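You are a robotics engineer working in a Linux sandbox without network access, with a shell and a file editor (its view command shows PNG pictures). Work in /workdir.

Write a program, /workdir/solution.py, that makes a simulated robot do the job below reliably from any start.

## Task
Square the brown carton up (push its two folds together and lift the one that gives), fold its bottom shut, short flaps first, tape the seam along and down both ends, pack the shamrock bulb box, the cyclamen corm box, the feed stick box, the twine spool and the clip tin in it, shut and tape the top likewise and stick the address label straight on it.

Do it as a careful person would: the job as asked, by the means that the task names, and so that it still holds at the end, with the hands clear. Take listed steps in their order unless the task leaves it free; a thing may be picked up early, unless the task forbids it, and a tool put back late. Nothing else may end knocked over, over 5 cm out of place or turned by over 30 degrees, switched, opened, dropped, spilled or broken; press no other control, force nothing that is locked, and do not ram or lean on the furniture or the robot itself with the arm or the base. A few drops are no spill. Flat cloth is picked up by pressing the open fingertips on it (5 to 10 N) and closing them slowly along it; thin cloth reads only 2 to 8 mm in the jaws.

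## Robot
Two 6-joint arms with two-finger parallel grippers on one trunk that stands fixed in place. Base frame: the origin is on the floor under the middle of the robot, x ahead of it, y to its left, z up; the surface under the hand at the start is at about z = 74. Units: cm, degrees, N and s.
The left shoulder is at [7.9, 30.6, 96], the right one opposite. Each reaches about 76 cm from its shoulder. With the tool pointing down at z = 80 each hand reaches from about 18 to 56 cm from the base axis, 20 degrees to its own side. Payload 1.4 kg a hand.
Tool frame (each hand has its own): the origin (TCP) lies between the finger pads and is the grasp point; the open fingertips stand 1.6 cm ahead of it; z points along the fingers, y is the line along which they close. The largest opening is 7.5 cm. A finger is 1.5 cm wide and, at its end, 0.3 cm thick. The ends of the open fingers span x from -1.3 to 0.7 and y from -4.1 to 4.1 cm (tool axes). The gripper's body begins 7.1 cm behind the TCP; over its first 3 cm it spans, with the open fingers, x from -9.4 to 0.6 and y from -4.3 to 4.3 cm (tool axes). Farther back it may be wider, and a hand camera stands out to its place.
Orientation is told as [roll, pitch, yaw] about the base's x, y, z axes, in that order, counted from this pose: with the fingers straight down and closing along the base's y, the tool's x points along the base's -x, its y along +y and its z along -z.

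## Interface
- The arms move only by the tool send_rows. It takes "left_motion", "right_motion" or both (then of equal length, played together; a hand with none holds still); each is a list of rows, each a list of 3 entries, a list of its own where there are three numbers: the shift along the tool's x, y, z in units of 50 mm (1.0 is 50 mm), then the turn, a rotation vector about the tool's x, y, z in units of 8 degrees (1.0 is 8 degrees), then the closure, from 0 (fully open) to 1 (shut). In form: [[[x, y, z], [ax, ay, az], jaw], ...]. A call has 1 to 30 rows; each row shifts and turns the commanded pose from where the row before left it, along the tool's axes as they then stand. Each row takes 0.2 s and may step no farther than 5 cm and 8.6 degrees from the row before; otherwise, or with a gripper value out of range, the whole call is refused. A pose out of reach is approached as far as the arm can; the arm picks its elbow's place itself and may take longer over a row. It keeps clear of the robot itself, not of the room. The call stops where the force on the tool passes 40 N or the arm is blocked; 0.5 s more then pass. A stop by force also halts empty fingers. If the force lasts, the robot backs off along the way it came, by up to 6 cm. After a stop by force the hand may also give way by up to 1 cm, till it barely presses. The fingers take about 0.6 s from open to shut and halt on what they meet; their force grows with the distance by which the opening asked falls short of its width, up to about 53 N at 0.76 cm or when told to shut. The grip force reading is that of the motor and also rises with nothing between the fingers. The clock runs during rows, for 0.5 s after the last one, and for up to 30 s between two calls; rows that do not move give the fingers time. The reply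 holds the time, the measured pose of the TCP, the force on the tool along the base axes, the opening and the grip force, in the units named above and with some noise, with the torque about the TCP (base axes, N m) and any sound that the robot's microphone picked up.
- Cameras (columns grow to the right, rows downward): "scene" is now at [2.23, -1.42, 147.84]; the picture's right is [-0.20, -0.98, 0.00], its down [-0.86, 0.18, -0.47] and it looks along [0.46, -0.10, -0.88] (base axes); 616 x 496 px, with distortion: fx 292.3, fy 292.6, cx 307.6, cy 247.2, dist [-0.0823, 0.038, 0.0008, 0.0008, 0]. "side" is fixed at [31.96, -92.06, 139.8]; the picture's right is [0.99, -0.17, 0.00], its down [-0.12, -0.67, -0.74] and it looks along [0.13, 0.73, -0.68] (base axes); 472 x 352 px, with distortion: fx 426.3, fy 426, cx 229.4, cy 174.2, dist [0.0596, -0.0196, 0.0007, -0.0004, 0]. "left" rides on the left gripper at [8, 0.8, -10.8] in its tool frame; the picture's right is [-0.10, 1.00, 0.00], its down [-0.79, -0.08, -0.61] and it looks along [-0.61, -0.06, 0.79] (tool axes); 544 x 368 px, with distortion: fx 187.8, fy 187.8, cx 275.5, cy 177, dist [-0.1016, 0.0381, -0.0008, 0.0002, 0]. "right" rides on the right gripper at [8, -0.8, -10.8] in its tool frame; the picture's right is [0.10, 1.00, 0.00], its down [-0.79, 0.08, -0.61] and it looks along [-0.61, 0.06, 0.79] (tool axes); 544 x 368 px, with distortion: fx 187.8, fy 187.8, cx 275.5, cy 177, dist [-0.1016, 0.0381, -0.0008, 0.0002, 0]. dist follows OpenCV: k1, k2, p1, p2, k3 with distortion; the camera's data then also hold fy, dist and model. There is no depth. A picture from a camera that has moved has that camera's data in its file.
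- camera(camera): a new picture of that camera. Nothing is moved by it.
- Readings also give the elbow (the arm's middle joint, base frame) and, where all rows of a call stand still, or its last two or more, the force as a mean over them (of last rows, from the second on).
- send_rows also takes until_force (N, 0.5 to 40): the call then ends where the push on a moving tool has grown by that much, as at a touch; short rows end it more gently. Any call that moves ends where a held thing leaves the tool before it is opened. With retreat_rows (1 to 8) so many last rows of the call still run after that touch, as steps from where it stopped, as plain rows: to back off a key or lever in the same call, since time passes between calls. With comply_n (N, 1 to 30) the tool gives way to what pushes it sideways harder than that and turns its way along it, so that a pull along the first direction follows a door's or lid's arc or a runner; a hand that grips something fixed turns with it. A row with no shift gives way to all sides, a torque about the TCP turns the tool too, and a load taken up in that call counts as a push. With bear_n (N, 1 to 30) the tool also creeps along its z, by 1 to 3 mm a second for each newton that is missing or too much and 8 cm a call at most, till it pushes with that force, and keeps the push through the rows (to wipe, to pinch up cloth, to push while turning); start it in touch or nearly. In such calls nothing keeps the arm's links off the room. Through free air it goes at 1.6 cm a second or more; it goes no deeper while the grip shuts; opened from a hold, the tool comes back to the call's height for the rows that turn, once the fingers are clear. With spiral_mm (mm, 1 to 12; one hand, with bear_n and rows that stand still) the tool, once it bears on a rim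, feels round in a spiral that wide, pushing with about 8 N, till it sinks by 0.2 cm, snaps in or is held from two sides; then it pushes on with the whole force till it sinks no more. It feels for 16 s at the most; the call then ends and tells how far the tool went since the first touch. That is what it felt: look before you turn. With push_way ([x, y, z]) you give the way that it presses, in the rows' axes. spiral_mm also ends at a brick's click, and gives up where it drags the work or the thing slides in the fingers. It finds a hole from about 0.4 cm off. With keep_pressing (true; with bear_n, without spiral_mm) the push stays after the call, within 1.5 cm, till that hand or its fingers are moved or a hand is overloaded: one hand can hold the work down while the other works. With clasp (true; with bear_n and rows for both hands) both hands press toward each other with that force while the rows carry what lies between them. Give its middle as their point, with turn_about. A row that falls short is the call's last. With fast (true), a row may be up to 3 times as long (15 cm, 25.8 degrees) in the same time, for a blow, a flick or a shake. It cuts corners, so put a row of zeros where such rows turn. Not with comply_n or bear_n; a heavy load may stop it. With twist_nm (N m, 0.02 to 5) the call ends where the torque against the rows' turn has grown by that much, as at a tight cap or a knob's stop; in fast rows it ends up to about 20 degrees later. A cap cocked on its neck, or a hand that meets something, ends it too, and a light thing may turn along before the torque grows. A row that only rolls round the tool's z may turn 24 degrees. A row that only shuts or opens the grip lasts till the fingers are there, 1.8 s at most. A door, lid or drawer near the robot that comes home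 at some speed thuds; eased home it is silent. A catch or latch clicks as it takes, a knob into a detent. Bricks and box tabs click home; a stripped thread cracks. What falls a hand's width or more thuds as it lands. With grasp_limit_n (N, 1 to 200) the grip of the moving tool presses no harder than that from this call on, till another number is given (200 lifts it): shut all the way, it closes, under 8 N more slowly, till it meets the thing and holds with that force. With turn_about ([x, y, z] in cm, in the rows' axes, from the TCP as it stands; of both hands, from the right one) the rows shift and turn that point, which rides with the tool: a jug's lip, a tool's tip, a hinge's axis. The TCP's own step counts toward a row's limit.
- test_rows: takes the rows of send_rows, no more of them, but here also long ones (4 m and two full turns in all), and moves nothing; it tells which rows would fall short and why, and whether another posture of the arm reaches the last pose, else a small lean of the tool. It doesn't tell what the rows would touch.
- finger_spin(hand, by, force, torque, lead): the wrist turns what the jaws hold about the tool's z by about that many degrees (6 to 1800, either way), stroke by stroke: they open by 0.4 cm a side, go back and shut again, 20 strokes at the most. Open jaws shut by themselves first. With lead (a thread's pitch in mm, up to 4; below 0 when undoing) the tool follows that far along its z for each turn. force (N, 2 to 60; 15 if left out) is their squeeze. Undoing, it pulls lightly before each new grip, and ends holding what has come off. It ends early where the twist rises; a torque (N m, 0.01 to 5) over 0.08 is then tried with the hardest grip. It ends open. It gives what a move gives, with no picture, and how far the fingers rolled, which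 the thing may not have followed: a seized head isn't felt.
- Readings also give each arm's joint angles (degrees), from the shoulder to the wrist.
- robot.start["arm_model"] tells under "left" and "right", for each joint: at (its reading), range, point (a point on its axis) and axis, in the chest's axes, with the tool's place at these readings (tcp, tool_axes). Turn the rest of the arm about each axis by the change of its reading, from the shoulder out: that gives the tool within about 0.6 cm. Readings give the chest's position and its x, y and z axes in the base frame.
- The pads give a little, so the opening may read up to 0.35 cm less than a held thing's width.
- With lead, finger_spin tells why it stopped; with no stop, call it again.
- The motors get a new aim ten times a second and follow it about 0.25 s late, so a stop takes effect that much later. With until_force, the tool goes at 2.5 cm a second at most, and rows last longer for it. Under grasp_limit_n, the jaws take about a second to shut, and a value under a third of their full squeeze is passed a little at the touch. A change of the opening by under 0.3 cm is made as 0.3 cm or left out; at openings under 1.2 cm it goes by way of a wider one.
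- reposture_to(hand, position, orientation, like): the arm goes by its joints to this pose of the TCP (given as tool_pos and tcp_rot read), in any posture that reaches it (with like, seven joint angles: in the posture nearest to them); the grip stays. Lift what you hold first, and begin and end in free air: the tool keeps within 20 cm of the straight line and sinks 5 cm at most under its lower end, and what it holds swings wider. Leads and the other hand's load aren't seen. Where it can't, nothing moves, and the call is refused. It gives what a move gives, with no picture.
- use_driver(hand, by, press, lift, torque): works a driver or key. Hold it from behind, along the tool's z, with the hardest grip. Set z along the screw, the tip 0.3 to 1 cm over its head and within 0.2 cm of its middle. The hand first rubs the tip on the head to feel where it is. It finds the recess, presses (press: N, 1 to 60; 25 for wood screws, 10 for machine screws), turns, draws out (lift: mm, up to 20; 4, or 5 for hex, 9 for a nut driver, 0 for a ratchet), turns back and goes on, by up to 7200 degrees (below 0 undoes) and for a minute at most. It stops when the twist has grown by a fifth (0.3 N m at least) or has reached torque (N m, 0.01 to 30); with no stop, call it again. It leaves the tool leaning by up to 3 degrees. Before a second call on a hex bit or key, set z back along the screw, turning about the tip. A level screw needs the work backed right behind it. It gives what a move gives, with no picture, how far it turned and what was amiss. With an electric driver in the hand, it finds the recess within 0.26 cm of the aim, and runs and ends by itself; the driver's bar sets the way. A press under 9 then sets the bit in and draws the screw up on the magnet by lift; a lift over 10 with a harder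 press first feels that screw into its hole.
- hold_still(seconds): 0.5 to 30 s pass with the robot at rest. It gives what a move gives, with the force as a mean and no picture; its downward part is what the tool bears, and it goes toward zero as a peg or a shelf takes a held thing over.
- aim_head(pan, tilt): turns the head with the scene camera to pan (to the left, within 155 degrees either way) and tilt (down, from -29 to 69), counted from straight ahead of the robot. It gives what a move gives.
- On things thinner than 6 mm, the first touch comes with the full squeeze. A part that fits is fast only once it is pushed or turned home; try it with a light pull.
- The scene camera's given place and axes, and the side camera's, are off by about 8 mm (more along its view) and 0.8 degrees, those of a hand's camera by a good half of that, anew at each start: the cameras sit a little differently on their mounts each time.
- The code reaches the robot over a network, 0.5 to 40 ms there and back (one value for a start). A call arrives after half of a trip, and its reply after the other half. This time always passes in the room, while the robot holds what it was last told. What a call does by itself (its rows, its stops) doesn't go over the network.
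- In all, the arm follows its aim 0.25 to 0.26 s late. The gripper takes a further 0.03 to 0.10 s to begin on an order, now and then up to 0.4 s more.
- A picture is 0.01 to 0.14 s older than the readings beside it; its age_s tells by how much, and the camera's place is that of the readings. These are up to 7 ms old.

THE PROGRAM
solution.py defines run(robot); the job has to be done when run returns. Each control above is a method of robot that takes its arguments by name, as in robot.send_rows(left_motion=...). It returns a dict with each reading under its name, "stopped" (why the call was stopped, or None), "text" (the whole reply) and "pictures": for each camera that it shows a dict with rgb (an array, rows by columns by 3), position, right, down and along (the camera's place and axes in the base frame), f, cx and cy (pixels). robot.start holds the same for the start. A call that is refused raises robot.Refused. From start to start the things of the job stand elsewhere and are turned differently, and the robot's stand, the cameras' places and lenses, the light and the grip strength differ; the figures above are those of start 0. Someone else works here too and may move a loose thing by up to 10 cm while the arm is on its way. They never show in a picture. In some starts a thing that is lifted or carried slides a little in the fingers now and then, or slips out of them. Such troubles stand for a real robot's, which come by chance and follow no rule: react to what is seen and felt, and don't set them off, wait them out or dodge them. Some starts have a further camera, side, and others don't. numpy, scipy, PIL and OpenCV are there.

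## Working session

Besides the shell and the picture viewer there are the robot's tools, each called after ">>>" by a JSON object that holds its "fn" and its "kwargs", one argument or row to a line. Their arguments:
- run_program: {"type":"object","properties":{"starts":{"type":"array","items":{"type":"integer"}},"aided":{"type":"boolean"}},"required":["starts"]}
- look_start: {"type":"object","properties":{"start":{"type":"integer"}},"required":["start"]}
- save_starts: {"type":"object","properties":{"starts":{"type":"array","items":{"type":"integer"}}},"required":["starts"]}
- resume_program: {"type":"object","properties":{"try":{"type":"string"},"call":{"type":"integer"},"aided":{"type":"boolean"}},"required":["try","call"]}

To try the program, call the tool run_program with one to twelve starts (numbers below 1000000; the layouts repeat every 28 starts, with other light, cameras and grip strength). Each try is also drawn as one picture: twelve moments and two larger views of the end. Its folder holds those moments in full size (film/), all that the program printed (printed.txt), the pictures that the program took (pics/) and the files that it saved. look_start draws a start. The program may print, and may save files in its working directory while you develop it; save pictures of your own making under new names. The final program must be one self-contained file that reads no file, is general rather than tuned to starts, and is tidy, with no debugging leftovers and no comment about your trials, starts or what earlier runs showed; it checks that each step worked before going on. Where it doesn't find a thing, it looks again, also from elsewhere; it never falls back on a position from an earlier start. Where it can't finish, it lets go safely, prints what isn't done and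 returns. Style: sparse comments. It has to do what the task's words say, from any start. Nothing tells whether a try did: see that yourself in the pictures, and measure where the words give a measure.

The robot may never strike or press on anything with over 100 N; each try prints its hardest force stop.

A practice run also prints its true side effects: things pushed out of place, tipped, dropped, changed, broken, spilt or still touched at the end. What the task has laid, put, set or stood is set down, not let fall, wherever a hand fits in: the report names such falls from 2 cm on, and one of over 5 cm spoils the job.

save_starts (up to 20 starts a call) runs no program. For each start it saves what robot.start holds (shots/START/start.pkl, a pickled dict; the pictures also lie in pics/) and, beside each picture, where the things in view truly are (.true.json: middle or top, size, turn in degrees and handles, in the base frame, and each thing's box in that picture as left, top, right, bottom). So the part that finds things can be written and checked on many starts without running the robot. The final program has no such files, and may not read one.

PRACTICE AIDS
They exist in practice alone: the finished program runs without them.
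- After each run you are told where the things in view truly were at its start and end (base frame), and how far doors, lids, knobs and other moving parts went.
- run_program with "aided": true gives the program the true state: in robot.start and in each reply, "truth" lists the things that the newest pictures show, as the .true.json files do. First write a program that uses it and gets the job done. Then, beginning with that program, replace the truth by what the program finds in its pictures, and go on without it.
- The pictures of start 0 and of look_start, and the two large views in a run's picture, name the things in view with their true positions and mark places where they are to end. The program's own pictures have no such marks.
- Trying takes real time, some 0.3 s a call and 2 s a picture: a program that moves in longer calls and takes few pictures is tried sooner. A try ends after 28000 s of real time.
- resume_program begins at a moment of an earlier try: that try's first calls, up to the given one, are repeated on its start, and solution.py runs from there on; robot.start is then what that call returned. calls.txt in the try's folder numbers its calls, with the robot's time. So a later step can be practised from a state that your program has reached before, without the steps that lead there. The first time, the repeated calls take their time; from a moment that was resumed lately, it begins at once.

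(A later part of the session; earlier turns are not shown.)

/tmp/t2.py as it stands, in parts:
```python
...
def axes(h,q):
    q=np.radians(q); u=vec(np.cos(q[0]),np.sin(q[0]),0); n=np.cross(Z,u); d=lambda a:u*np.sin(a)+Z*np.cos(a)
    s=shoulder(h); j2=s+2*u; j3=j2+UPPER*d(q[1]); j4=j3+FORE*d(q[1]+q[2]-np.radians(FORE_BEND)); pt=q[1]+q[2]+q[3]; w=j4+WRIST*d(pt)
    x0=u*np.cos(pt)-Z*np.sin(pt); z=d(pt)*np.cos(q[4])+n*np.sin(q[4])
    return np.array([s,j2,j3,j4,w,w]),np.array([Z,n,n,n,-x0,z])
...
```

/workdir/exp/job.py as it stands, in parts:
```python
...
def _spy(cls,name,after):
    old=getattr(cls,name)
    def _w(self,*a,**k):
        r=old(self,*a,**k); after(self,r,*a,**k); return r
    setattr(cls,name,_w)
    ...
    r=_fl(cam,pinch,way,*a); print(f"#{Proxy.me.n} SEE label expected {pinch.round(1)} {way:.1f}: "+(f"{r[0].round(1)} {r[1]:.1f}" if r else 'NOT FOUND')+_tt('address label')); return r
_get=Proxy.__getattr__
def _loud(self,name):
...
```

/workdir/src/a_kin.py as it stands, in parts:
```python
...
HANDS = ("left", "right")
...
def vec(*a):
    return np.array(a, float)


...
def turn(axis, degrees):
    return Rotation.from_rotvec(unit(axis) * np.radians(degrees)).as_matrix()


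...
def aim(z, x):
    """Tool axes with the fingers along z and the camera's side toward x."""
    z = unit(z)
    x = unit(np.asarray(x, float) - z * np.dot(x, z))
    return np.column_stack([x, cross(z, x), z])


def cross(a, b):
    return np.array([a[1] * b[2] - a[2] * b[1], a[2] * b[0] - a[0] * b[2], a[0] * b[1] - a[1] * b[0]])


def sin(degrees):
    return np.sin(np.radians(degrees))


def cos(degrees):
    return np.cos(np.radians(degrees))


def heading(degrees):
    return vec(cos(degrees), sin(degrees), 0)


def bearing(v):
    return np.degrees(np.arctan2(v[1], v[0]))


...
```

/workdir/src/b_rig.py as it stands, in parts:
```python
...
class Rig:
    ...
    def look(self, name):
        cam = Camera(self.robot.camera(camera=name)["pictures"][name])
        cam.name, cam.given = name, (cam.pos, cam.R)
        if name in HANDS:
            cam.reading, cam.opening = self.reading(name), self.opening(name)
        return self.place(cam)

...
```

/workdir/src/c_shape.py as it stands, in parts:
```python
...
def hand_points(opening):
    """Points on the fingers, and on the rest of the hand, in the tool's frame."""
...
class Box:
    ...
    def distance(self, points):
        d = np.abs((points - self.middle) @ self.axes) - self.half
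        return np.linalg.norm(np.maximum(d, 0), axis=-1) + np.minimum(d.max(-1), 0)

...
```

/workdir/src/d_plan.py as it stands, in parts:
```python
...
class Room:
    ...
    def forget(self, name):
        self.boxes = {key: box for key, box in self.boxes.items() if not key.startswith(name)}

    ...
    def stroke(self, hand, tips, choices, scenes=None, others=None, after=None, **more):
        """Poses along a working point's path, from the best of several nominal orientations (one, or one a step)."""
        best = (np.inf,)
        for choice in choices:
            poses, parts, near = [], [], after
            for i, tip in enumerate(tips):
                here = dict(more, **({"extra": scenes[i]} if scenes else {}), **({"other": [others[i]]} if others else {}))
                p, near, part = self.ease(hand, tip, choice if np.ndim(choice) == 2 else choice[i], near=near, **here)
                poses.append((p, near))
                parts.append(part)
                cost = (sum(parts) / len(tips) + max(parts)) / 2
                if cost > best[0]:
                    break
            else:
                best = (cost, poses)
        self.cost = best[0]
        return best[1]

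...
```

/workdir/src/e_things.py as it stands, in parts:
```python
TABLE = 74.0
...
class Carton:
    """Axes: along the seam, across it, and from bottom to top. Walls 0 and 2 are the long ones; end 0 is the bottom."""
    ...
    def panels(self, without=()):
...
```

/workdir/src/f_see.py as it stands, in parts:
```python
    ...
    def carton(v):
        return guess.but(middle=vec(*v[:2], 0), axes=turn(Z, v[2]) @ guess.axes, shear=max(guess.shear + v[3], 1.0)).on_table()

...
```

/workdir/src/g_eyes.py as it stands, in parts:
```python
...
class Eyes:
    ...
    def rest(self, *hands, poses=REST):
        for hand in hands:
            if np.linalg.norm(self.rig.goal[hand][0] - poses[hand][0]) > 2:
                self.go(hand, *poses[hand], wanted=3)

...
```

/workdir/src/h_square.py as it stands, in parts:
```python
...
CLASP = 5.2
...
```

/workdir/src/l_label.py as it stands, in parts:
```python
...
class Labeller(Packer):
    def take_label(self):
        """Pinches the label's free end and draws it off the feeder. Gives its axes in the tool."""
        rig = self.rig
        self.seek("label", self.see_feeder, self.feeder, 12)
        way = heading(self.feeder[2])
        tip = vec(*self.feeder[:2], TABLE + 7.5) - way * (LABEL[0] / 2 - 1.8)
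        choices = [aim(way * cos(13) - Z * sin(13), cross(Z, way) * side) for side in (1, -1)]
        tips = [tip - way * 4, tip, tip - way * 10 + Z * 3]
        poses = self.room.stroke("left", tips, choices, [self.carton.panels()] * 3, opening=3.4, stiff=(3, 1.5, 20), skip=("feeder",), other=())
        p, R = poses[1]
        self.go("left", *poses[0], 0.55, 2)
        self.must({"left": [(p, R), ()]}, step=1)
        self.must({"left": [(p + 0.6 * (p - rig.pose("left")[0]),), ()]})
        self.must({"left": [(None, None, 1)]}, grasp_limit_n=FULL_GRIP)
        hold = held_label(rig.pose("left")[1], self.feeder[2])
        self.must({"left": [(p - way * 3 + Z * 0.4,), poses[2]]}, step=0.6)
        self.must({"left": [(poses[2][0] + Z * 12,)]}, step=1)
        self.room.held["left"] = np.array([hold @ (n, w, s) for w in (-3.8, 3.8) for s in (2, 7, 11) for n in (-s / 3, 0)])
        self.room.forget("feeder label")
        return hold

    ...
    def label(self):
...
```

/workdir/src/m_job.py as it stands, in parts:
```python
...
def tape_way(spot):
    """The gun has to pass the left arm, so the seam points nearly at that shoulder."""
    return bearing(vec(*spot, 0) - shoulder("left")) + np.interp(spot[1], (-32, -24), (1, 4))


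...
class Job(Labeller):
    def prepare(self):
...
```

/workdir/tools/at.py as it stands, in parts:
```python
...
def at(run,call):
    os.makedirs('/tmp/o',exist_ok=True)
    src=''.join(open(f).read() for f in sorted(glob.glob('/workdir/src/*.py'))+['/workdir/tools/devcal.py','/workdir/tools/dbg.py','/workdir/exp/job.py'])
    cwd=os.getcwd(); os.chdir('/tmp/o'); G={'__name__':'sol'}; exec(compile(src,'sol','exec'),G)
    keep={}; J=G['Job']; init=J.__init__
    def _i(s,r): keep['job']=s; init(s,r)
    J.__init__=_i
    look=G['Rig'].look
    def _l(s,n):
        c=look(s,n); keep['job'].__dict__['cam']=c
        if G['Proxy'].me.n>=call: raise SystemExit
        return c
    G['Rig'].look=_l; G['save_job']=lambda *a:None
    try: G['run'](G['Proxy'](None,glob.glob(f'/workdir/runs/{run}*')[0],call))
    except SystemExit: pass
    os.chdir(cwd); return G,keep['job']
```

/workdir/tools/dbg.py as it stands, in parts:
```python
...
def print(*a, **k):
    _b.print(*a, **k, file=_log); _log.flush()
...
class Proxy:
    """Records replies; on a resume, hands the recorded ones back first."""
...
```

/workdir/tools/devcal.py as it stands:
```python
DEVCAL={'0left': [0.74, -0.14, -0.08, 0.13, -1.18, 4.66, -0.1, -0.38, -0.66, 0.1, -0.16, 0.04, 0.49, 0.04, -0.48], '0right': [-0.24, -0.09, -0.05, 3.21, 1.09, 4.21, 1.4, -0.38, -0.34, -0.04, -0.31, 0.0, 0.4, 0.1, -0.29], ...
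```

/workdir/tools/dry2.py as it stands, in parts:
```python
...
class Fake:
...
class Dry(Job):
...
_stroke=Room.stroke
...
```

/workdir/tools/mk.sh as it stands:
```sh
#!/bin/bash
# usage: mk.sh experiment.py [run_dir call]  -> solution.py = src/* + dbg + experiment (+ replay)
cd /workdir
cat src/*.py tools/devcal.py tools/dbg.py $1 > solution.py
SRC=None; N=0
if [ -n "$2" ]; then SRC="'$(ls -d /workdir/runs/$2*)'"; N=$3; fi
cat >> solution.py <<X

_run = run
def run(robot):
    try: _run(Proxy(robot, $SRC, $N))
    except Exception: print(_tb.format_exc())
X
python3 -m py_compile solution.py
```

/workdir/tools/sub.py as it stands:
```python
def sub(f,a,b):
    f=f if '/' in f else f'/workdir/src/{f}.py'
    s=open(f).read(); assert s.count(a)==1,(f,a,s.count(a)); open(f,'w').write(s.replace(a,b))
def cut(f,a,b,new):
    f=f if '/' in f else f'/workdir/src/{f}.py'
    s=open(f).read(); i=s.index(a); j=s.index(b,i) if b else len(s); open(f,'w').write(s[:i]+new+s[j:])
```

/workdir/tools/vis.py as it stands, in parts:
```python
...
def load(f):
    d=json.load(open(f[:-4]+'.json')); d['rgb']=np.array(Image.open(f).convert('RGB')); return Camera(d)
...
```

```bash
cd /workdir; cat > /tmp/more.py <<'E'
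_cp=Job.clasp_plan
def _cp2(s,place,way,roll,lift):
    st,po=_cp(s,place,way,roll,lift)
    print('  carry step',STEP,'from',s.carton.middle.round(0),round(bearing(s.carton.axes[:,0])),'st',s.carton.stance,'to',place,round(way),'roll',roll)
    out=[]
    for i,(p,R) in enumerate(po['left']):
        pts=np.vstack(hand_points(CLASP))@R.T+p
        d,k=min((b.distance(pts).min(),k) for k,b in s.room.boxes.items() if k!='table')
        low=pts[pts[:,2]<79]
        if i in (1,3,5,7,9): out.append(f"[{i}] p{p.round(0)} x{R[:,0].round(1)} dip{np.degrees(np.arcsin(-R[2,2])):.0f} zmin{pts[:,2].min():.1f} {k[:9]} {d:.1f}")
    print('\n'.join('      '+o for o in out)); return st,po
Dry.clasp_plan=_cp2
E
cp tools/dry_more.py /tmp/dm.py; cat /tmp/more.py >> tools/dry_more.py; python3 tools/dry2.py "[11]" 6 | cut -c1-200; cp /tmp/dm.py tools/dry_more.py
```

```text
  carry step 2 from [ 49. -28.  83.] -79 st 0 to [ 47. -17.] -92 roll 0
      [1] p[ 46. -15.  87.] x[ 1.   0.2 -0. ] dip2 zmin81.5 feeder 4.2
      [3] p[ 46. -13.  87.] x[ 1.   0.2 -0. ] dip0 zmin81.3 feeder 3.3
      [5] p[47. -9. 87.] x[ 1.  -0.1  0. ] dip-2 zmin80.9 feeder la 2.3
      [7] p[48. -5. 87.] x[ 1.  -0.2  0. ] dip-1 zmin81.1 feeder la 0.5
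      [9] p[48. -3. 86.] x[ 1.  -0.2  0. ] dip-0 zmin80.9 feeder la 0.4
  carry step 2 from [ 47. -17.  83.] -92 st 0 to [ 47. -17.] -92 roll -90
      [1] p[46. -3. 87.] x[ 1. -0. -0.] dip1 zmin81.4 feeder la 1.2
      [3] p[47. -3. 92.] x[ 1.  -0.1 -0.3] dip-1 zmin86.6 feeder la 5.2
      [5] p[49. -3. 96.] x[ 0.7 -0.1 -0.7] dip-3 zmin86.3 feeder la 4.8
      [7] p[51. -3. 94.] x[ 0.3  0.  -1. ] dip1 zmin83.5 feeder la 2.0
      [9] p[51. -3. 89.] x[-0.   0.3 -1. ] dip16 zmin82.6 feeder la 1.1
  carry step 2 from [ 47. -17.  88.] -92 st -1 to [ 43.5 -17. ] -80 roll 0
      [1] p[47. -3. 90.] x[ 0.   0.3 -1. ] dip15 zmin82.7 feeder la 1.2
      [3] p[46. -3. 91.] x[-0.   0.2 -1. ] dip12 zmin83.0 feeder la 1.5
      [5] p[44. -3. 91.] x[-0.   0.2 -1. ] dip9 zmin82.1 feeder la 2.5
      [7] p[42. -3. 91.] x[-0.   0.1 -1. ] dip4 zmin80.9 item cycl 2.9
      [9] p[41. -3. 89.] x[-0.   0.1 -1. ] dip6 zmin80.0 item sham 2.0
  carry step 4 from [ 44. -17.  88.] -80 st -1 to [ 43.5 -17. ] -47 roll 0
      [1] p[41. -3. 89.] x[-0.   0.1 -1. ] dip5 zmin79.9 item sham 2.0
      [3] p[40. -4. 90.] x[-0.  0. -1.] dip2 zmin80.5 item sham 2.5
      [5] p[37. -4. 90.] x[-0.  0. -1.] dip3 zmin80.6 item sham 2.6
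      [7] p[35. -6. 91.] x[-0.   0.1 -1. ] dip4 zmin80.8 item sham 3.5
      [9] p[34. -7. 89.] x[-0.1  0.1 -1. ] dip5 zmin79.8 item sham 4.8
  carry step 5 from [ 44. -17.  88.] -47 st -1 to [ 47. -17.] -92 roll 0
      [1] p[34. -7. 89.] x[-0.1  0.1 -1. ] dip5 zmin80.0 item sham 4.8
      [3] p[36. -6. 91.] x[-0.   0.1 -1. ] dip4 zmin80.8 item sham 2.9
      [5] p[40. -4. 90.] x[-0.  0. -1.] dip2 zmin80.3 item sham 2.3
      [7] p[45. -3. 90.] x[-0.  0. -1.] dip3 zmin80.5 feeder la 1.5
      [9] p[47. -3. 89.] x[ 0.   0.3 -1. ] dip16 zmin82.6 feeder la 1.1
  carry step 5 from [ 47. -17.  88.] -92 st -1 to [ 47. -17.] -92 roll 90
      [1] p[51. -3. 90.] x[ 0.   0.3 -1. ] dip15 zmin82.6 feeder la 1.1
      [3] p[51. -3. 94.] x[ 0.3  0.2 -1. ] dip9 zmin85.6 feeder la 4.0
      [5] p[49. -3. 96.] x[ 0.7  0.1 -0.7] dip3 zmin87.7 feeder la 6.2
      [7] p[47. -3. 92.] x[ 1.   0.  -0.3] dip1 zmin86.8 feeder la 5.6
      [9] p[46. -3. 86.] x[ 1. -0. -0.] dip2 zmin81.2 feeder la 1.3
  carry step 5 from [ 47. -17.  83.] -92 st 0 to [ 43. -23.] -96 roll 90
      [1] p[49. -3. 87.] x[-1.   0.1 -0. ] dip1 zmin81.3 feeder -0.1
      [3] p[47. -4. 90.] x[-1.   0.1 -0.3] dip1 zmin84.6 feeder la 3.6
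      [5] p[44. -6. 90.] x[-0.7  0.1 -0.7] dip0 zmin80.9 item cycl 3.0
      [7] p[42. -8. 86.] x[-0.3 -0.  -1. ] dip-2 zmin74.6 item cycl -0.3
      [9] p[41. -9. 81.] x[ 0.   0.2 -1. ] dip13 zmin73.5 item cycl -0.7
  carry step 5 from [ 43. -23.  79.] -96 st 1 to [ 41. -23.] -80 roll 0
      [1] p[44. -9. 81.] x[-1.  -0.3 -0. ] dip3 zmin75.7 item cycl 0.7
      [3] p[43. -9. 81.] x[-1.  -0.3 -0. ] dip3 zmin75.7 item cycl 0.7
      [5] p[41. -9. 81.] x[-1.  -0.1 -0. ] dip3 zmin75.7 item cycl 0.6
      [7] p[40. -9. 81.] x[-1. -0. -0.] dip3 zmin75.7 item cycl 0.6
      [9] p[39. -9. 81.] x[-1. -0. -0.] dip3 zmin75.5 item cycl 0.6
11: r[ 47. -17.] s[ 43.5 -17. ] p[ 41. -23.] sh>34,8 [r-49 l61] | d R d d d R R d 24s 
     2:_cp2/clasp_plan costl 20; 2:_c/carry hitl feeder l 0.7; 4:_cp2/clasp_plan costr 46; 4:tape_seam/hold_shut reachr 7; 4:tape_seam/take_gun reachr 6; 5:_cp2/clasp_plan costr 46; 5:_cp2/clasp_plan 
```

```bash
cd /workdir; cat > /tmp/t.py <<'E'
import sys; sys.argv=['x','[]']
exec(open('/workdir/tools/dry2.py').read())
for N in (0,3,13,20,12,27,16,6,22,10,7):
    fake=Fake(pickle.load(open(f'/workdir/shots/{N}/start.pkl','rb'))); J=Dry(fake); FL={}; NOTE=[]; STEP=0; J.prepare(); J.room.forget('item')
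    out=[]
    for dy,w in ((0,tape_way(J.spot)),(0,-85),(-5,tape_way(J.spot))):
        J.carton=Carton(vec(*J.spot,79.3)+Y*dy,turn(Z,w),90,np.full((2,4),90))
        way=heading(J.feeder[2]); tip=vec(*J.feeder[:2],TABLE+7.5)-way*3.9; o=[]
        for side in (1,-1):
          for yaw,dip in ((0,13),(-25,13),(-15,28)):
            R=aim(way*cos(dip)-Z*sin(dip),cross(Z,way)*side); R=turn(R[:,1]*np.sign(R[2,1]),yaw)@R
            ps=_stroke(J.room,'left',[tip-way*4,tip,tip-way*10+Z*3],[R],[J.carton.panels()]*3,opening=3.4,stiff=(3,1.5,20),skip=('feeder',),other=())
            o.append(f"{J.room.cost:.0f}({bearing(ps[1][1][:,2])-J.feeder[2]:.0f}/{np.degrees(np.arcsin(-ps[1][1][2,2])):.0f})")
        out.append(' '.join(o))
    print(N,J.feeder,J.spot); print('   '+'\n   '.join(out))
E
python3 /tmp/t.py
```

```text
0 [ 63.3  -5.1 -11. ] [ 43.5 -17. ]
   23(-15/24) 22(-19/16) 17(-42/24) 13(-5/19) 10(-24/12) 0(-18/28)
   20(-14/18) 24(-10/18) 19(-14/20) 10(-13/29) 0(-33/11) 0(-18/28)
   15(-13/12) 0(-28/12) 1(-24/26) 11(-7/27) 0(-26/12) 0(-17/27)
3 [64.7  3.5  5. ] [ 45. -17.]
   13(-18/16) 1(-30/11) 1(-26/26) 9(1/11) 0(-32/11) 1(-24/25)
   23(1/24) 0(-32/11) 1(-35/24) 1(-23/12) 0(-26/12) 1(-24/25)
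   12(-3/13) 0(-26/12) 0(-17/27) 0(-6/13) 0(-26/12) 1(-24/25)
13 [59. -6.  0.] [ 41. -17.]
   29(-29/24) 23(-47/15) 21(-6/27) 22(-23/26) 11(-32/26) 5(-33/23)
   27(3/23) 22(-31/16) 21(-20/21) 19(-31/22) 7(-37/9) 3(-42/23)
   22(-13/19) 19(-25/11) 18(-48/24) 6(-24/26) 1(-41/10) 3(-32/23)
20 [54.7 -6.9 -4. ] [ 41. -28.]
   18(-25/13) 0(-27/12) 0(-29/25) 0(-7/13) 0(-25/12) 2(-30/23)
   0(-13/13) 0(-26/12) 0(-17/27) 0(-8/13) 0(-25/12) 2(-30/23)
   0(-0/13) 0(-26/12) 0(-17/27) 0(-1/13) 0(-25/12) 2(-30/23)
12 [62.   4.5  3. ] [ 45. -17.]
   15(-19/11) 0(-30/12) 1(-26/26) 1(-25/12) 0(-25/12) 1(-21/26)
   16(-22/12) 0(-25/12) 0(-25/26) 7(-6/14) 0(-25/12) 1(-21/26)
   0(-2/13) 0(-25/12) 0(-17/27) 0(-7/13) 0(-25/12) 1(-21/26)
27 [59.9  4.5 -2. ] [ 45. -17.]
   19(1/23) 0(-25/12) 0(-26/26) 7(-1/14) 1(-26/13) 0(-17/27)
   0(-14/13) 0(-24/12) 0(-17/27) 0(-9/14) 1(-26/13) 0(-17/27)
   0(0/13) 0(-24/12) 0(-17/27) 0(-1/13) 1(-26/13) 0(-17/27)
16 [54.  4.  0.] [ 43.5 -19. ]
   1(-20/15) 0(-21/15) 0(-23/26) 2(-1/15) 1(-23/19) 1(-23/26)
   0(-5/13) 0(-19/15) 0(-17/27) 2(-5/16) 1(-23/19) 1(-23/26)
   0(0/13) 0(-19/15) 0(-17/27) 2(-1/15) 1(-23/19) 1(-23/26)
6 [57.8 -2.8  5. ] [ 43.5 -24. ]
   20(-5/22) 1(-41/10) 1(-43/22) 7(-21/12) 0(-25/12) 4(-30/19)
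   16(-25/14) 0(-26/12) 0(-28/26) 1(-19/13) 0(-25/12) 4(-30/19)
   0(-9/13) 0(-26/12) 0(-17/27) 0(-6/12) 0(-25/12) 4(-30/19)
22 [54. -1.  0.] [ 43.5 -24. ]
   1(-18/13) 0(-24/12) 0(-21/26) 2(-1/13) 1(-22/16) 2(-30/24)
   0(-5/13) 0(-24/12) 0(-17/27) 2(-5/13) 1(-22/16) 2(-30/24)
   0(0/13) 0(-24/12) 0(-17/27) 2(-1/13) 1(-22/16) 2(-30/24)
10 [54.1 -1.2  6. ] [ 43.5 -24. ]
   15(-15/13) 0(-27/12) 0(-29/25) 3(-8/11) 1(-24/15) 6(-36/18)
   16(-15/13) 0(-25/12) 0(-18/27) 3(-13/13) 1(-24/15) 6(-36/18)
   0(0/13) 0(-25/12) 0(-17/27) 3(-1/9) 1(-24/15) 6(-36/18)
7 [64.  4.  0.] [ 45. -17.]
   2(-11/13) 0(-27/12) 0(-23/26) 9(6/12) 0(-26/12) 0(-17/27)
   20(4/13) 0(-26/12) 0(-24/26) 1(-15/13) 0(-26/12) 0(-17/27)
   0(0/13) 0(-26/12) 0(-17/27) 0(-2/13) 0(-26/12) 0(-17/27)
```

```bash
cd /workdir; cat > /tmp/e.py <<'E'
exec(open('/workdir/tools/sub.py').read())
sub('l_label','''        choices = [aim(way * cos(13) - Z * sin(13), cross(Z, way) * side) for side in (1, -1)]
''','''        choices = [aim(way * cos(dip) - Z * sin(dip), cross(Z, way) * side) @ turn(Y, yaw * side)
                   for yaw, dip in ((0, 13), (-25, 13), (-18, 25)) for side in (1, -1)]
''')
E
python3 /tmp/e.py; cat > /tmp/t.py <<'E'
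import sys; sys.argv=['x','[]']
exec(open('/workdir/tools/dry2.py').read())
CT=4
for N in (0,3,13,20,12,27,16,6,22,10,7,1,4):
    fake=Fake(pickle.load(open(f'/workdir/shots/{N}/start.pkl','rb'))); J=Dry(fake); FL={}; NOTE=[]; STEP=0; J.prepare(); J.room.forget('item')
    J.carton=Carton(vec(*J.spot,79.3),turn(Z,tape_way(J.spot)),90,np.full((2,4),90)); J.rest(*HANDS)
    _tl=Job.take_label
    def tl(s):
        h=_tl(s); print(N,'hold',h[:,2].round(2),h[1,0].round(),end=' '); return h
    Dry.take_label=tl
    try: J.label()
    except Failed as e: print('FAIL',e)
    print('; '.join(f"{k[1]} {k[2]} {v:.1f}" for k,v in FL.items()))
E
python3 /tmp/t.py
```

```text
0 hold [-0.36 -0.    0.93] -1.0 flag/where reachr 6.2
3 hold [-0.51 -0.    0.86] -1.0 flag/where reachr 6.3
13 hold [-0.49 -0.    0.87] -1.0 flag/where reachr 4.9
20 hold [ 0.44 -0.    0.9 ] 1.0 flag/where reachr 6.5
12 hold [-0.32 -0.    0.95] -1.0 flag/where reachr 6.3
27 hold [-0.31 -0.    0.95] -1.0 flag/where reachr 6.3
16 hold [0.34 0.   0.94] 1.0 flag/where reachr 6.3
6 hold [-0.41  0.    0.91] -1.0 flag/where reachr 6.5
22 hold [ 0.31 -0.    0.95] 1.0 flag/where reachr 6.5
10 hold [0.44 0.   0.9 ] 1.0 flag/where reachr 6.5
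7 hold [-0.31  0.    0.95] -1.0 flag/where reachr 6.3
1 hold [0.31 0.   0.95] 1.0 flag/where reachr 6.2
4 hold [-0.31  0.    0.95] -1.0 flag/where reachr 6.2
```

```bash
cd /workdir; cat > /tmp/e.py <<'E'
exec(open('/workdir/tools/sub.py').read())
sub('d_plan','''        for choice in choices:
            poses, parts, near''','''        for rank, choice in enumerate(choices):
            poses, parts, near''')
sub('d_plan','''                if cost > best[0]:
                    break
            else:
                best = (cost, poses)
        self.cost = best[0]
        return best[1]''','''                if cost + 0.1 * rank > best[0]:
                    break
            else:
                best = (cost + 0.1 * rank, cost, poses)
        self.cost = best[1]
        return best[2]''')
sub('/workdir/exp/job.py','_get=Proxy.__getattr__','''_spy(Taper,'take_gun',lambda job,r,*a: job.rig.look('right'))
_spy(Taper,'unpin',lambda job,r,*a: job.rig.look('right'))
_get=Proxy.__getattr__''')
E
python3 /tmp/e.py; python3 /tmp/t.py; tools/mk.sh exp/job.py
```

```text
0 hold [-0.36 -0.    0.93] -1.0 flag/where reachr 6.3
3 hold [-0.51 -0.    0.86] -1.0 flag/where reachr 6.3
13 hold [-0.49 -0.    0.87] -1.0 flag/where reachr 6.1
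20 hold [ 0.44 -0.    0.9 ] 1.0 flag/where reachr 6.6
12 hold [ 0.49 -0.    0.87] 1.0 flag/where reachr 6.3
27 hold [0.42 0.   0.91] 1.0 flag/where reachr 6.3
16 hold [0.34 0.   0.94] 1.0 flag/where reachr 6.4
6 hold [-0.41  0.    0.91] -1.0 flag/where reachr 6.6
22 hold [ 0.4  -0.    0.92] 1.0 flag/where reachr 6.6
10 hold [0.44 0.   0.9 ] 1.0 flag/where reachr 6.6
7 hold [ 0.45 -0.    0.89] 1.0 flag/where reachr 6.3
1 hold [0. 0. 1.] 1.0 flag/where reachr 6.3
4 hold [-0.01  0.    1.  ] 1.0 flag/where reachr 6.3
```

>>> {"fn": "run_program", "kwargs": {
  "starts": [2,3,6,7,8,9,11,13,15,17,20,22],
  "aided": true
}}

```text
start 2: the program ran to its end; ended at 693 s after 296 calls; force stops 0; side effects: sp twine on the floor; sp twine was dropped, not set down; twine spool was let fall 74 cm into its place; picture: runs/103_start2/film.png
truly, at the start (base frame, cm): shamrock bulb box middle [59.7, 20.5, 76.0], turned 99.0 degrees; brown carton inside top [47.6, -21.7, 82.8], turned -97.0 degrees; cyclamen corm box middle [48.9, 2.1, 76.0], turned -167.0 degrees; feed stick box middle [55.7, 10.1, 75.2], turned -175.0 degrees; twine spool middle [55.4, -5.6, 75.9], turned -93.0 degrees; clip tin middle [71.7, 20.4, 75.5], turned -76.0 degrees; address label middle [67.8, -2.4, 81.5], turned -113.0 degrees; brown carton left bottom flap middle [43.5, -17.7, 74.9], turned to 0.0 degrees (shut 90.0, open 0.0); brown carton front bottom flap middle [42.7, -21.2, 74.2], turned to 0.0 degrees (shut 90.0, open 0.0); brown carton left wall middle [52.5, -18.8, 74.9], turned to 2.0 degrees (shut 90.0, open 0.0); brown carton back bottom flap middle [40.8, -38.0, 75.2], turned to 0.0 degrees (shut 90.0, open 0.0); brown carton right bottom flap middle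 [40.8, -41.6, 74.5], turned to -0.0 degrees (shut 90.0, open 0.0); brown carton left top flap middle [61.4, -19.8, 74.9], turned to 0.0 degrees (shut 90.0, open 0.0); brown carton back wall middle [50.1, -39.1, 75.2], turned to 178.0 degrees (shut 90.0, open 0.0); brown carton front top flap middle [61.4, -23.3, 74.2], turned to 0.0 degrees (shut 90.0, open 0.0); spider plantlet middle [54.9, 58.3, 79.8], turned 90.0 degrees
truly, at the end (base frame, cm): brown carton middle [51.7, -15.4, 79.2], turned -79.0 degrees; shamrock bulb box middle [59.7, 20.5, 76.0], turned 99.0 degrees; brown carton inside top [43.1, -17.1, 74.8], turned -79.0 degrees; cyclamen corm box middle [43.0, 6.4, 76.0], turned -172.0 degrees; feed stick box middle [55.7, 10.1, 75.2], turned -175.0 degrees; twine spool middle [16.9, 20.6, 1.9], turned -176.0 degrees; clip tin middle [71.7, 20.4, 75.5], turned -76.0 degrees; address label middle [67.8, -2.4, 81.5], turned -113.0 degrees; brown carton left top flap middle [40.8, -4.8, 88.2], turned to 0.0 degrees (shut 90.0, open 0.0); brown carton back top flap middle [34.6, -18.1, 88.6], turned to 0.9 degrees (shut 90.0, open 0.0); brown carton left wall middle [40.8, -4.8, 79.2], turned to 92.1 degrees (shut 90.0, open 0.0); brown carton back wall middle [34.5, -18.1, 79.2], turned to 87.9 degrees (shut 90.0, open 0.0); brown carton front top flap middle [51.6, -15.4, 88.6], turned to 1.2 degrees (shut 90.0, open 0.0); brown carton left bottom flap middle [41.5, -9.0, 74.6], turned to 89.9 degrees (shut 90.0, open 0.0); brown carton back bottom flap middle [38.7, -17.3, 74.2], turned to 90.1 degrees (shut 90.0, open 0.0); brown carton right top flap middle [45.4, -28.7, 88.2], turned to 0.0 degrees (shut 90.0, open 0.0)
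truly, parts that move: brown carton left bottom flap turns from 90 (shut) to 0 (open) degrees: 0 at the start, 0 to 133.4 on the way, 89.9 at the end; brown carton front bottom flap turns from 90 (shut) to 0 (open) degrees: 0 at the start, 0 to 90.3 on the way, 90.1 at the end; brown carton left wall turns from 90 (shut) to 0 (open) degrees: 2 at the start, 2 to 110.1 on the way, 92.1 at the end; brown carton back bottom flap turns from 90 (shut) to 0 (open) degrees: 0 at the start, -0.3 to 90.3 on the way, 90.1 at the end; brown carton right bottom flap turns from 90 (shut) to 0 (open) degrees: -0 at the start, -0 to 132.1 on the way, 89.9 at the end; brown carton left top flap turns from 90 (shut) to 0 (open) degrees: 0 at the start, 0 to 0 on the way, 0 at the end; brown carton back wall turns from 90 (shut) to 0 (open) degrees: 178 at the start, 45 to 178 on the way, 87.9 at the end; brown carton front top flap turns from 90 (shut) to 0 (open) degrees: 0 at the start, 0 to 1.2 on the way, 1.2 at the end

start 3: the program ran to its end; ended at 823 s after 364 calls; force stops 1, the hardest at 46 N; side effects: parcel front bottom is still touched; sp corms is still touched; picture: runs/103_start3/film.png
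truly, at the start (base frame, cm): shamrock bulb box middle [60.2, 28.1, 76.0], turned 102.0 degrees; brown carton inside top [47.2, -16.4, 82.8], turned -88.0 degrees; cyclamen corm box middle [46.9, 2.3, 76.0], turned 136.0 degrees; feed stick box middle [53.0, 13.9, 75.2], turned 5.0 degrees; twine spool middle [51.3, 21.6, 75.9], turned -7.0 degrees; clip tin middle [69.1, 16.1, 75.5], turned -35.0 degrees; address label middle [64.7, 3.5, 81.5], turned -85.0 degrees; brown carton left bottom flap middle [42.6, -13.1, 74.9], turned to 0.0 degrees (shut 90.0, open 0.0); brown carton front bottom flap middle [42.3, -16.6, 74.2], turned to 0.0 degrees (shut 90.0, open 0.0); brown carton left wall middle [51.6, -12.7, 74.9], turned to 2.0 degrees (shut 90.0, open 0.0); brown carton back bottom flap middle [43.0, -33.6, 75.2], turned to 0.0 degrees (shut 90.0, open 0.0); brown carton right bottom flap middle [43.5, -37.1, 74.5], turned to -0.0 degrees (shut 90.0, open 0.0); brown carton back wall middle [52.4, -33.2, 75.2], turned to 178.0 degrees (shut 90.0, open 0.0); brown carton left top flap middle [60.6, -12.4, 74.9], turned to 0.0 degrees (shut 90.0, open 0.0); brown carton front top flap middle [61.1, -15.9, 74.2], turned to 0.0 degrees (shut 90.0, open 0.0); spider plantlet middle [54.8, 63.3, 79.8], turned 90.0 degrees
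truly, at the end (base frame, cm): brown carton middle [35.0, -18.0, 87.6], turned -84.0 degrees; shamrock bulb box middle [60.2, 28.1, 76.0], turned 102.0 degrees; brown carton inside top [43.6, -17.1, 92.1], turned -84.0 degrees; cyclamen corm box middle [43.1, -23.0, 95.2], turned 104.0 degrees; feed stick box middle [53.0, 13.9, 75.2], turned 5.0 degrees; twine spool middle [51.3, 21.6, 75.9], turned -7.0 degrees; clip tin middle [69.1, 16.1, 75.5], turned -35.0 degrees; address label middle [64.7, 3.5, 81.5], turned -85.0 degrees; brown carton right bottom flap middle [44.3, -24.8, 92.3], turned to 89.8 degrees (shut 90.0, open 0.0); brown carton front bottom flap middle [39.3, -17.6, 92.7], turned to 90.0 degrees (shut 90.0, open 0.0); brown carton back bottom flap middle [47.9, -16.3, 92.7], turned to 90.0 degrees (shut 90.0, open 0.0); brown carton right wall middle [44.8, -29.1, 87.6], turned to 91.2 degrees (shut 90.0, open 0.0); brown carton back wall middle [52.2, -15.9, 87.6], turned to 88.8 degrees (shut 90.0, open 0.0); brown carton left bottom flap middle [42.9, -9.1, 92.3], turned to 89.8 degrees (shut 90.0, open 0.0); brown carton right top flap middle [44.8, -29.0, 78.7], turned to 1.4 degrees (shut 90.0, open 0.0); brown carton front top flap middle [35.0, -18.0, 78.3], turned to 0.1 degrees (shut 90.0, open 0.0)
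truly, parts that move: brown carton left bottom flap turns from 90 (shut) to 0 (open) degrees: 0 at the start, 0 to 131.4 on the way, 89.8 at the end; brown carton front bottom flap turns from 90 (shut) to 0 (open) degrees: 0 at the start, -1.5 to 90.3 on the way, 90 at the end; brown carton left wall turns from 90 (shut) to 0 (open) degrees: 2 at the start, 2 to 109.4 on the way, 91.2 at the end; brown carton back bottom flap turns from 90 (shut) to 0 (open) degrees: 0 at the start, -1.5 to 90.3 on the way, 90 at the end; brown carton right bottom flap turns from 90 (shut) to 0 (open) degrees: -0 at the start, -0.1 to 129.6 on the way, 89.8 at the end; brown carton back wall turns from 90 (shut) to 0 (open) degrees: 178 at the start, 45 to 178 on the way, 88.8 at the end; brown carton left top flap turns from 90 (shut) to 0 (open) degrees: 0 at the start, 0 to 16.7 on the way, 4.3 at the end; brown carton front top flap turns from 90 (shut) to 0 (open) degrees: 0 at the start, 0 to 2 on the way, 0.1 at the end

start 6: the program ran to its end; ended at 1021 s after 430 calls; force stops 0; side effects: parcel front top is still touched; picture: runs/103_start6/film.png
truly, at the start (base frame, cm): brown carton middle [35.5, -26.9, 74.2], turned -71.0 degrees; shamrock bulb box middle [31.5, 3.8, 76.0], turned 163.0 degrees; brown carton inside top [31.2, -28.4, 82.8], turned -71.0 degrees; cyclamen corm box middle [41.5, -6.5, 76.0], turned -94.0 degrees; feed stick box middle [43.1, 2.5, 75.2], turned 167.0 degrees; twine spool middle [41.1, 12.5, 75.9], turned -65.0 degrees; clip tin middle [63.1, 8.6, 75.5], turned 84.0 degrees; address label middle [57.8, -2.8, 81.5], turned -85.0 degrees; spider plantlet middle [44.9, 53.3, 79.8], turned 90.0 degrees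; brown carton left bottom flap middle [25.8, -26.5, 74.9], turned to 0.0 degrees (shut 90.0, open 0.0); brown carton left wall middle [34.3, -23.6, 74.9], turned to 2.0 degrees (shut 90.0, open 0.0); brown carton front bottom flap middle [26.6, -30.0, 74.2], turned to 0.0 degrees (shut 90.0, open 0.0); brown carton left top flap middle [42.8, -20.7, 74.9], turned to 0.0 degrees (shut 90.0, open 0.0); spider plantlet middle [51.9, 53.3, 79.8], turned 90.0 degrees; brown carton front top flap middle [44.3, -23.9, 74.2], turned to 0.0 degrees (shut 90.0, open 0.0); brown carton back bottom flap middle [32.1, -46.1, 75.2], turned to 0.0 degrees (shut 90.0, open 0.0)
truly, at the end (base frame, cm): brown carton middle [50.4, -19.7, 79.2], turned -51.0 degrees; shamrock bulb box middle [42.2, -18.6, 76.7], turned -52.0 degrees; brown carton inside top [43.6, -25.1, 74.8], turned -51.0 degrees; cyclamen corm box middle [45.1, -34.2, 77.1], turned 136.0 degrees; feed stick box middle [49.6, -28.7, 75.9], turned 132.0 degrees; twine spool middle [36.7, -23.3, 76.6], turned -21.0 degrees; clip tin middle [41.5, -27.3, 77.0], turned 51.0 degrees; address label middle [57.8, -2.8, 81.5], turned -85.0 degrees; brown carton left top flap middle [38.7, -19.0, 84.0], turned to 88.9 degrees (shut 90.0, open 0.0); brown carton right top flap middle [48.5, -31.3, 84.0], turned to 88.7 degrees (shut 90.0, open 0.0); brown carton front top flap middle [47.2, -22.3, 85.5], turned to 73.6 degrees (shut 90.0, open 0.0); brown carton left wall middle [36.0, -15.6, 79.2], turned to 89.7 degrees (shut 90.0, open 0.0); brown carton back top flap middle [38.7, -29.2, 88.0], turned to 32.5 degrees (shut 90.0, open 0.0); brown carton right wall middle [51.2, -34.7, 79.2], turned to 89.7 degrees (shut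 90.0, open 0.0); brown carton left bottom flap middle [38.7, -19.0, 74.5], turned to 89.7 degrees (shut 90.0, open 0.0); brown carton right bottom flap middle [48.5, -31.3, 74.5], turned to 89.7 degrees (shut 90.0, open 0.0)
truly, parts that move: brown carton left bottom flap turns from 90 (shut) to 0 (open) degrees: 0 at the start, 0 to 133.9 on the way, 89.7 at the end; brown carton left wall turns from 90 (shut) to 0 (open) degrees: 2 at the start, 2 to 135 on the way, 89.7 at the end; brown carton front bottom flap turns from 90 (shut) to 0 (open) degrees: 0 at the start, -1.3 to 90.3 on the way, 90 at the end; brown carton left top flap turns from 90 (shut) to 0 (open) degrees: 0 at the start, 0 to 126.2 on the way, 88.9 at the end; brown carton front top flap turns from 90 (shut) to 0 (open) degrees: 0 at the start, -1.9 to 73.6 on the way, 73.6 at the end; brown carton back bottom flap turns from 90 (shut) to 0 (open) degrees: 0 at the start, -1.1 to 90.3 on the way, 90 at the end; brown carton back wall turns from 90 (shut) to 0 (open) degrees: 178 at the start, 45 to 178 on the way, 90.3 at the end; brown carton back top flap turns from 90 (shut) to 0 (open) degrees: 0 at the start, -1.4 to 40.8 on the way, 32.5 at the end

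start 7: the program ran to its end; ended at 702 s after 310 calls; force stops 1, the hardest at 40 N; side effects: parcel right top is still touched; picture: runs/103_start7/film.png
truly, at the start (base frame, cm): shamrock bulb box middle [40.9, 22.1, 76.0], turned 21.0 degrees; brown carton inside top [50.0, -16.5, 82.8], turned -90.0 degrees; cyclamen corm box middle [51.5, 3.5, 76.0], turned -94.0 degrees; feed stick box middle [41.7, 5.8, 75.2], turned -128.0 degrees; twine spool middle [51.0, 23.6, 75.9], turned 97.0 degrees; clip tin middle [63.5, 24.3, 75.5], turned 62.0 degrees; address label middle [64.0, 4.0, 81.5], turned -90.0 degrees; brown carton left bottom flap middle [45.5, -13.0, 74.9], turned to 0.0 degrees (shut 90.0, open 0.0); brown carton front bottom flap middle [45.1, -16.5, 74.2], turned to 0.0 degrees (shut 90.0, open 0.0); brown carton left wall middle [54.5, -13.0, 74.9], turned to 2.0 degrees (shut 90.0, open 0.0); spider plantlet middle [54.8, 63.3, 79.8], turned 90.0 degrees; brown carton back bottom flap middle [45.1, -33.5, 75.2], turned to 0.0 degrees (shut 90.0, open 0.0); brown carton right bottom flap middle [45.5, -37.0, 74.5], turned to -0.0 degrees (shut 90.0, open 0.0); spider plantlet middle [61.8, 63.3, 79.8], turned 90.0 degrees
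truly, at the end (base frame, cm): brown carton middle [36.4, -16.9, 87.6], turned -94.0 degrees; shamrock bulb box middle [40.9, 22.1, 76.0], turned 21.0 degrees; brown carton inside top [45.1, -17.4, 92.1], turned -94.0 degrees; cyclamen corm box middle [50.6, 13.1, 76.0], turned -118.0 degrees; feed stick box middle [43.0, 5.1, 75.2], turned -131.0 degrees; twine spool middle [51.0, 23.6, 75.9], turned 97.0 degrees; clip tin middle [63.5, 24.3, 75.5], turned 62.0 degrees; address label middle [64.0, 4.0, 81.5], turned -90.0 degrees; brown carton right top flap middle [44.3, -29.4, 78.7], turned to 1.5 degrees (shut 90.0, open 0.0); brown carton left top flap middle [45.9, -5.3, 78.7], turned to 1.4 degrees (shut 90.0, open 0.0); brown carton left wall middle [45.9, -5.2, 87.6], turned to 90.3 degrees (shut 90.0, open 0.0); brown carton right wall middle [44.3, -29.5, 87.6], turned to 90.3 degrees (shut 90.0, open 0.0); brown carton left bottom flap middle [45.6, -9.5, 92.3], turned to 89.7 degrees (shut 90.0, open 0.0); brown carton right bottom flap middle [44.5, -25.2, 92.3], turned to 89.7 degrees (shut 90.0, open 0.0); brown carton front top flap middle [36.5, -16.9, 78.3], turned to 1.1 degrees (shut 90.0, open 0.0); brown carton front bottom flap middle [40.7, -17.1, 92.7], turned to 89.9 degrees (shut 90.0, open 0.0)
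truly, parts that move: brown carton left bottom flap turns from 90 (shut) to 0 (open) degrees: 0 at the start, 0 to 132.3 on the way, 89.7 at the end; brown carton front bottom flap turns from 90 (shut) to 0 (open) degrees: 0 at the start, -0.7 to 90.3 on the way, 89.9 at the end; brown carton left wall turns from 90 (shut) to 0 (open) degrees: 2 at the start, 2 to 135 on the way, 90.3 at the end; brown carton back bottom flap turns from 90 (shut) to 0 (open) degrees: 0 at the start, 0 to 90.3 on the way, 89.7 at the end; brown carton right bottom flap turns from 90 (shut) to 0 (open) degrees: -0 at the start, -0 to 130.1 on the way, 89.7 at the end; brown carton back wall turns from 90 (shut) to 0 (open) degrees: 178 at the start, 45 to 178 on the way, 89.7 at the end; brown carton back top flap turns from 90 (shut) to 0 (open) degrees: 0 at the start, -1.2 to 1.1 on the way, 0.7 at the end; brown carton left top flap turns from 90 (shut) to 0 (open) degrees: 0 at the start, 0 to 12.1 on the way, 1.4 at the end

start 8: the program ran to its end; ended at 1300 s after 537 calls; force stops 0; side effects: none; picture: runs/103_start8/film.png
truly, at the start (base frame, cm): brown carton middle [48.2, -15.7, 74.2], turned -67.0 degrees; shamrock bulb box middle [43.4, 31.4, 76.0], turned -11.0 degrees; brown carton inside top [44.1, -17.4, 82.8], turned -67.0 degrees; cyclamen corm box middle [36.6, 17.3, 76.0], turned 165.0 degrees; feed stick box middle [36.3, 4.7, 75.2], turned 81.0 degrees; twine spool middle [50.9, 8.7, 75.9], turned 70.0 degrees; clip tin middle [54.4, 25.6, 75.5], turned -22.0 degrees; address label middle [60.2, 8.6, 81.5], turned -95.0 degrees; brown carton left bottom flap middle [38.6, -15.9, 74.9], turned to 0.0 degrees (shut 90.0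, open 0.0); brown carton front bottom flap middle [39.6, -19.3, 74.2], turned to 0.0 degrees (shut 90.0, open 0.0); brown carton left wall middle [46.8, -12.4, 74.9], turned to 2.0 degrees (shut 90.0, open 0.0); brown carton back bottom flap middle [46.2, -35.0, 75.2], turned to 0.0 degrees (shut 90.0, open 0.0); spider plantlet middle [49.8, 68.3, 79.8], turned 90.0 degrees; brown carton left top flap middle [55.1, -8.9, 74.9], turned to 0.0 degrees (shut 90.0, open 0.0); brown carton front top flap middle [56.8, -12.0, 74.2], turned to 0.0 degrees (shut 90.0, open 0.0); brown carton right bottom flap middle [47.9, -38.1, 74.5], turned to -0.0 degrees (shut 90.0, open 0.0)
truly, at the end (base frame, cm): shamrock bulb box middle [43.2, -22.0, 76.7], turned -77.0 degrees; brown carton inside top [39.8, -17.1, 74.8], turned -80.0 degrees; cyclamen corm box middle [37.4, -23.8, 77.1], turned -72.0 degrees; feed stick box middle [36.1, 7.2, 76.1], turned 12.0 degrees; twine spool middle [35.8, -11.8, 76.6], turned 130.0 degrees; clip tin middle [36.7, -17.1, 75.9], turned 178.0 degrees; address label middle [60.2, 8.7, 81.5], turned -95.0 degrees; brown carton left wall middle [37.6, -5.2, 79.2], turned to 89.5 degrees (shut 90.0, open 0.0); brown carton left top flap middle [37.6, -5.2, 88.2], turned to 0.1 degrees (shut 90.0, open 0.0); brown carton left bottom flap middle [38.4, -9.5, 74.6], turned to 89.8 degrees (shut 90.0, open 0.0); brown carton front bottom flap middle [44.0, -16.4, 74.2], turned to 90.1 degrees (shut 90.0, open 0.0); brown carton back bottom flap middle [35.5, -18.0, 74.2], turned to 90.1 degrees (shut 90.0, open 0.0); brown carton back wall middle [31.2, -18.8, 79.2], turned to 90.5 degrees (shut 90.0, open 0.0); brown carton front top flap middle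 [48.3, -15.6, 88.6], turned to 0.6 degrees (shut 90.0, open 0.0); brown carton back top flap middle [31.2, -18.8, 88.6], turned to -0.0 degrees (shut 90.0, open 0.0); label feeder middle [62.7, 8.4, 77.7], turned -95.0 degrees
truly, parts that move: brown carton left bottom flap turns from 90 (shut) to 0 (open) degrees: 0 at the start, 0 to 132 on the way, 89.8 at the end; brown carton front bottom flap turns from 90 (shut) to 0 (open) degrees: 0 at the start, -0.4 to 90.3 on the way, 90.1 at the end; brown carton left wall turns from 90 (shut) to 0 (open) degrees: 2 at the start, 2 to 135 on the way, 89.5 at the end; brown carton back bottom flap turns from 90 (shut) to 0 (open) degrees: 0 at the start, 0 to 90.3 on the way, 90.1 at the end; brown carton left top flap turns from 90 (shut) to 0 (open) degrees: 0 at the start, 0 to 0.1 on the way, 0.1 at the end; brown carton front top flap turns from 90 (shut) to 0 (open) degrees: 0 at the start, 0 to 2.2 on the way, 0.6 at the end; brown carton right bottom flap turns from 90 (shut) to 0 (open) degrees: -0 at the start, -0 to 128 on the way, 89.8 at the end; brown carton back wall turns from 90 (shut) to 0 (open) degrees: 178 at the start, 45 to 178 on the way, 90.5 at the end

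start 9: the program ran to its end; ended at 563 s after 243 calls; force stops 0; side effects: parcel back bottom is still touched; parcel front bottom is still touched; picture: runs/103_start9/film.png
truly, at the start (base frame, cm): brown carton middle [37.0, -19.0, 74.2], turned -73.0 degrees; shamrock bulb box middle [37.9, 1.1, 76.0], turned 152.0 degrees; brown carton inside top [32.7, -20.3, 82.8], turned -73.0 degrees; cyclamen corm box middle [30.2, 27.9, 76.0], turned -170.0 degrees; feed stick box middle [41.3, 13.0, 75.2], turned 34.0 degrees; twine spool middle [52.2, 25.0, 75.9], turned -69.0 degrees; clip tin middle [62.5, 21.8, 75.5], turned 86.0 degrees; address label middle [53.4, 9.4, 81.5], turned -98.0 degrees; brown carton left wall middle [36.0, -15.7, 74.9], turned to 2.0 degrees (shut 90.0, open 0.0); brown carton left bottom flap middle [27.4, -18.2, 74.9], turned to 0.0 degrees (shut 90.0, open 0.0); brown carton front bottom flap middle [28.0, -21.7, 74.2], turned to 0.0 degrees (shut 90.0, open 0.0); brown carton left top flap middle [44.6, -13.1, 74.9], turned to 0.0 degrees (shut 90.0, open 0.0); brown carton front top flap middle [46.0, -16.4, 74.2], turned to 0.0 degrees (shut 90.0, open 0.0); brown carton back wall middle [41.8, -35.3, 75.2], turned to 178.0 degrees (shut 90.0, open 0.0); brown carton back bottom flap middle [32.8, -38.0, 75.2], turned to 0.0 degrees (shut 90.0, open 0.0); brown carton back top flap middle [50.8, -32.7, 75.2], turned to 0.0 degrees (shut 90.0, open 0.0)
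truly, at the end (base frame, cm): brown carton middle [36.9, -24.2, 87.6], turned -47.0 degrees; shamrock bulb box middle [28.4, 15.9, 76.0], turned 80.0 degrees; brown carton inside top [43.3, -18.4, 92.1], turned -47.0 degrees; cyclamen corm box middle [30.2, 27.9, 76.0], turned -170.0 degrees; feed stick box middle [41.3, 13.0, 75.2], turned 34.0 degrees; twine spool middle [52.2, 25.0, 75.9], turned -69.0 degrees; clip tin middle [62.5, 21.8, 75.5], turned 86.0 degrees; address label middle [53.4, 9.4, 81.5], turned -98.0 degrees; brown carton left bottom flap middle [38.0, -12.7, 92.4], turned to 89.3 degrees (shut 90.0, open 0.0); brown carton left wall middle [35.1, -9.5, 87.6], turned to 89.2 degrees (shut 90.0, open 0.0); brown carton back bottom flap middle [46.9, -15.4, 94.3], turned to 68.6 degrees (shut 90.0, open 0.0); brown carton front bottom flap middle [40.0, -21.4, 93.4], turned to 80.4 degrees (shut 90.0, open 0.0); brown carton back wall middle [49.8, -12.7, 87.6], turned to 90.8 degrees (shut 90.0, open 0.0); red tape gun middle [51.0, -63.8, 76.9], turned -140.0 degrees; brown carton left top flap middle [35.1, -9.5, 78.7], turned to -0.0 degrees (shut 90.0, open 0.0); brown carton right bottom flap middle [48.7, -24.2, 92.4], turned to 89.1 degrees (shut 90.0, open 0.0)
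truly, parts that move: brown carton left wall turns from 90 (shut) to 0 (open) degrees: 2 at the start, 2 to 135 on the way, 89.2 at the end; brown carton left bottom flap turns from 90 (shut) to 0 (open) degrees: 0 at the start, 0 to 130 on the way, 89.3 at the end; brown carton front bottom flap turns from 90 (shut) to 0 (open) degrees: 0 at the start, 0 to 90.3 on the way, 80.4 at the end; brown carton left top flap turns from 90 (shut) to 0 (open) degrees: 0 at the start, 0 to 0 on the way, -0 at the end; brown carton front top flap turns from 90 (shut) to 0 (open) degrees: 0 at the start, 0 to 0.8 on the way, 0.8 at the end; brown carton back wall turns from 90 (shut) to 0 (open) degrees: 178 at the start, 45 to 178 on the way, 90.8 at the end; brown carton back bottom flap turns from 90 (shut) to 0 (open) degrees: 0 at the start, 0 to 90.3 on the way, 68.6 at the end; brown carton back top flap turns from 90 (shut) to 0 (open) degrees: 0 at the start, -2.6 to 0.9 on the way, -1.8 at the end

start 11: the program ran to its end; ended at 213 s after 83 calls; force stops 0; side effects: none; picture: runs/103_start11/film.png
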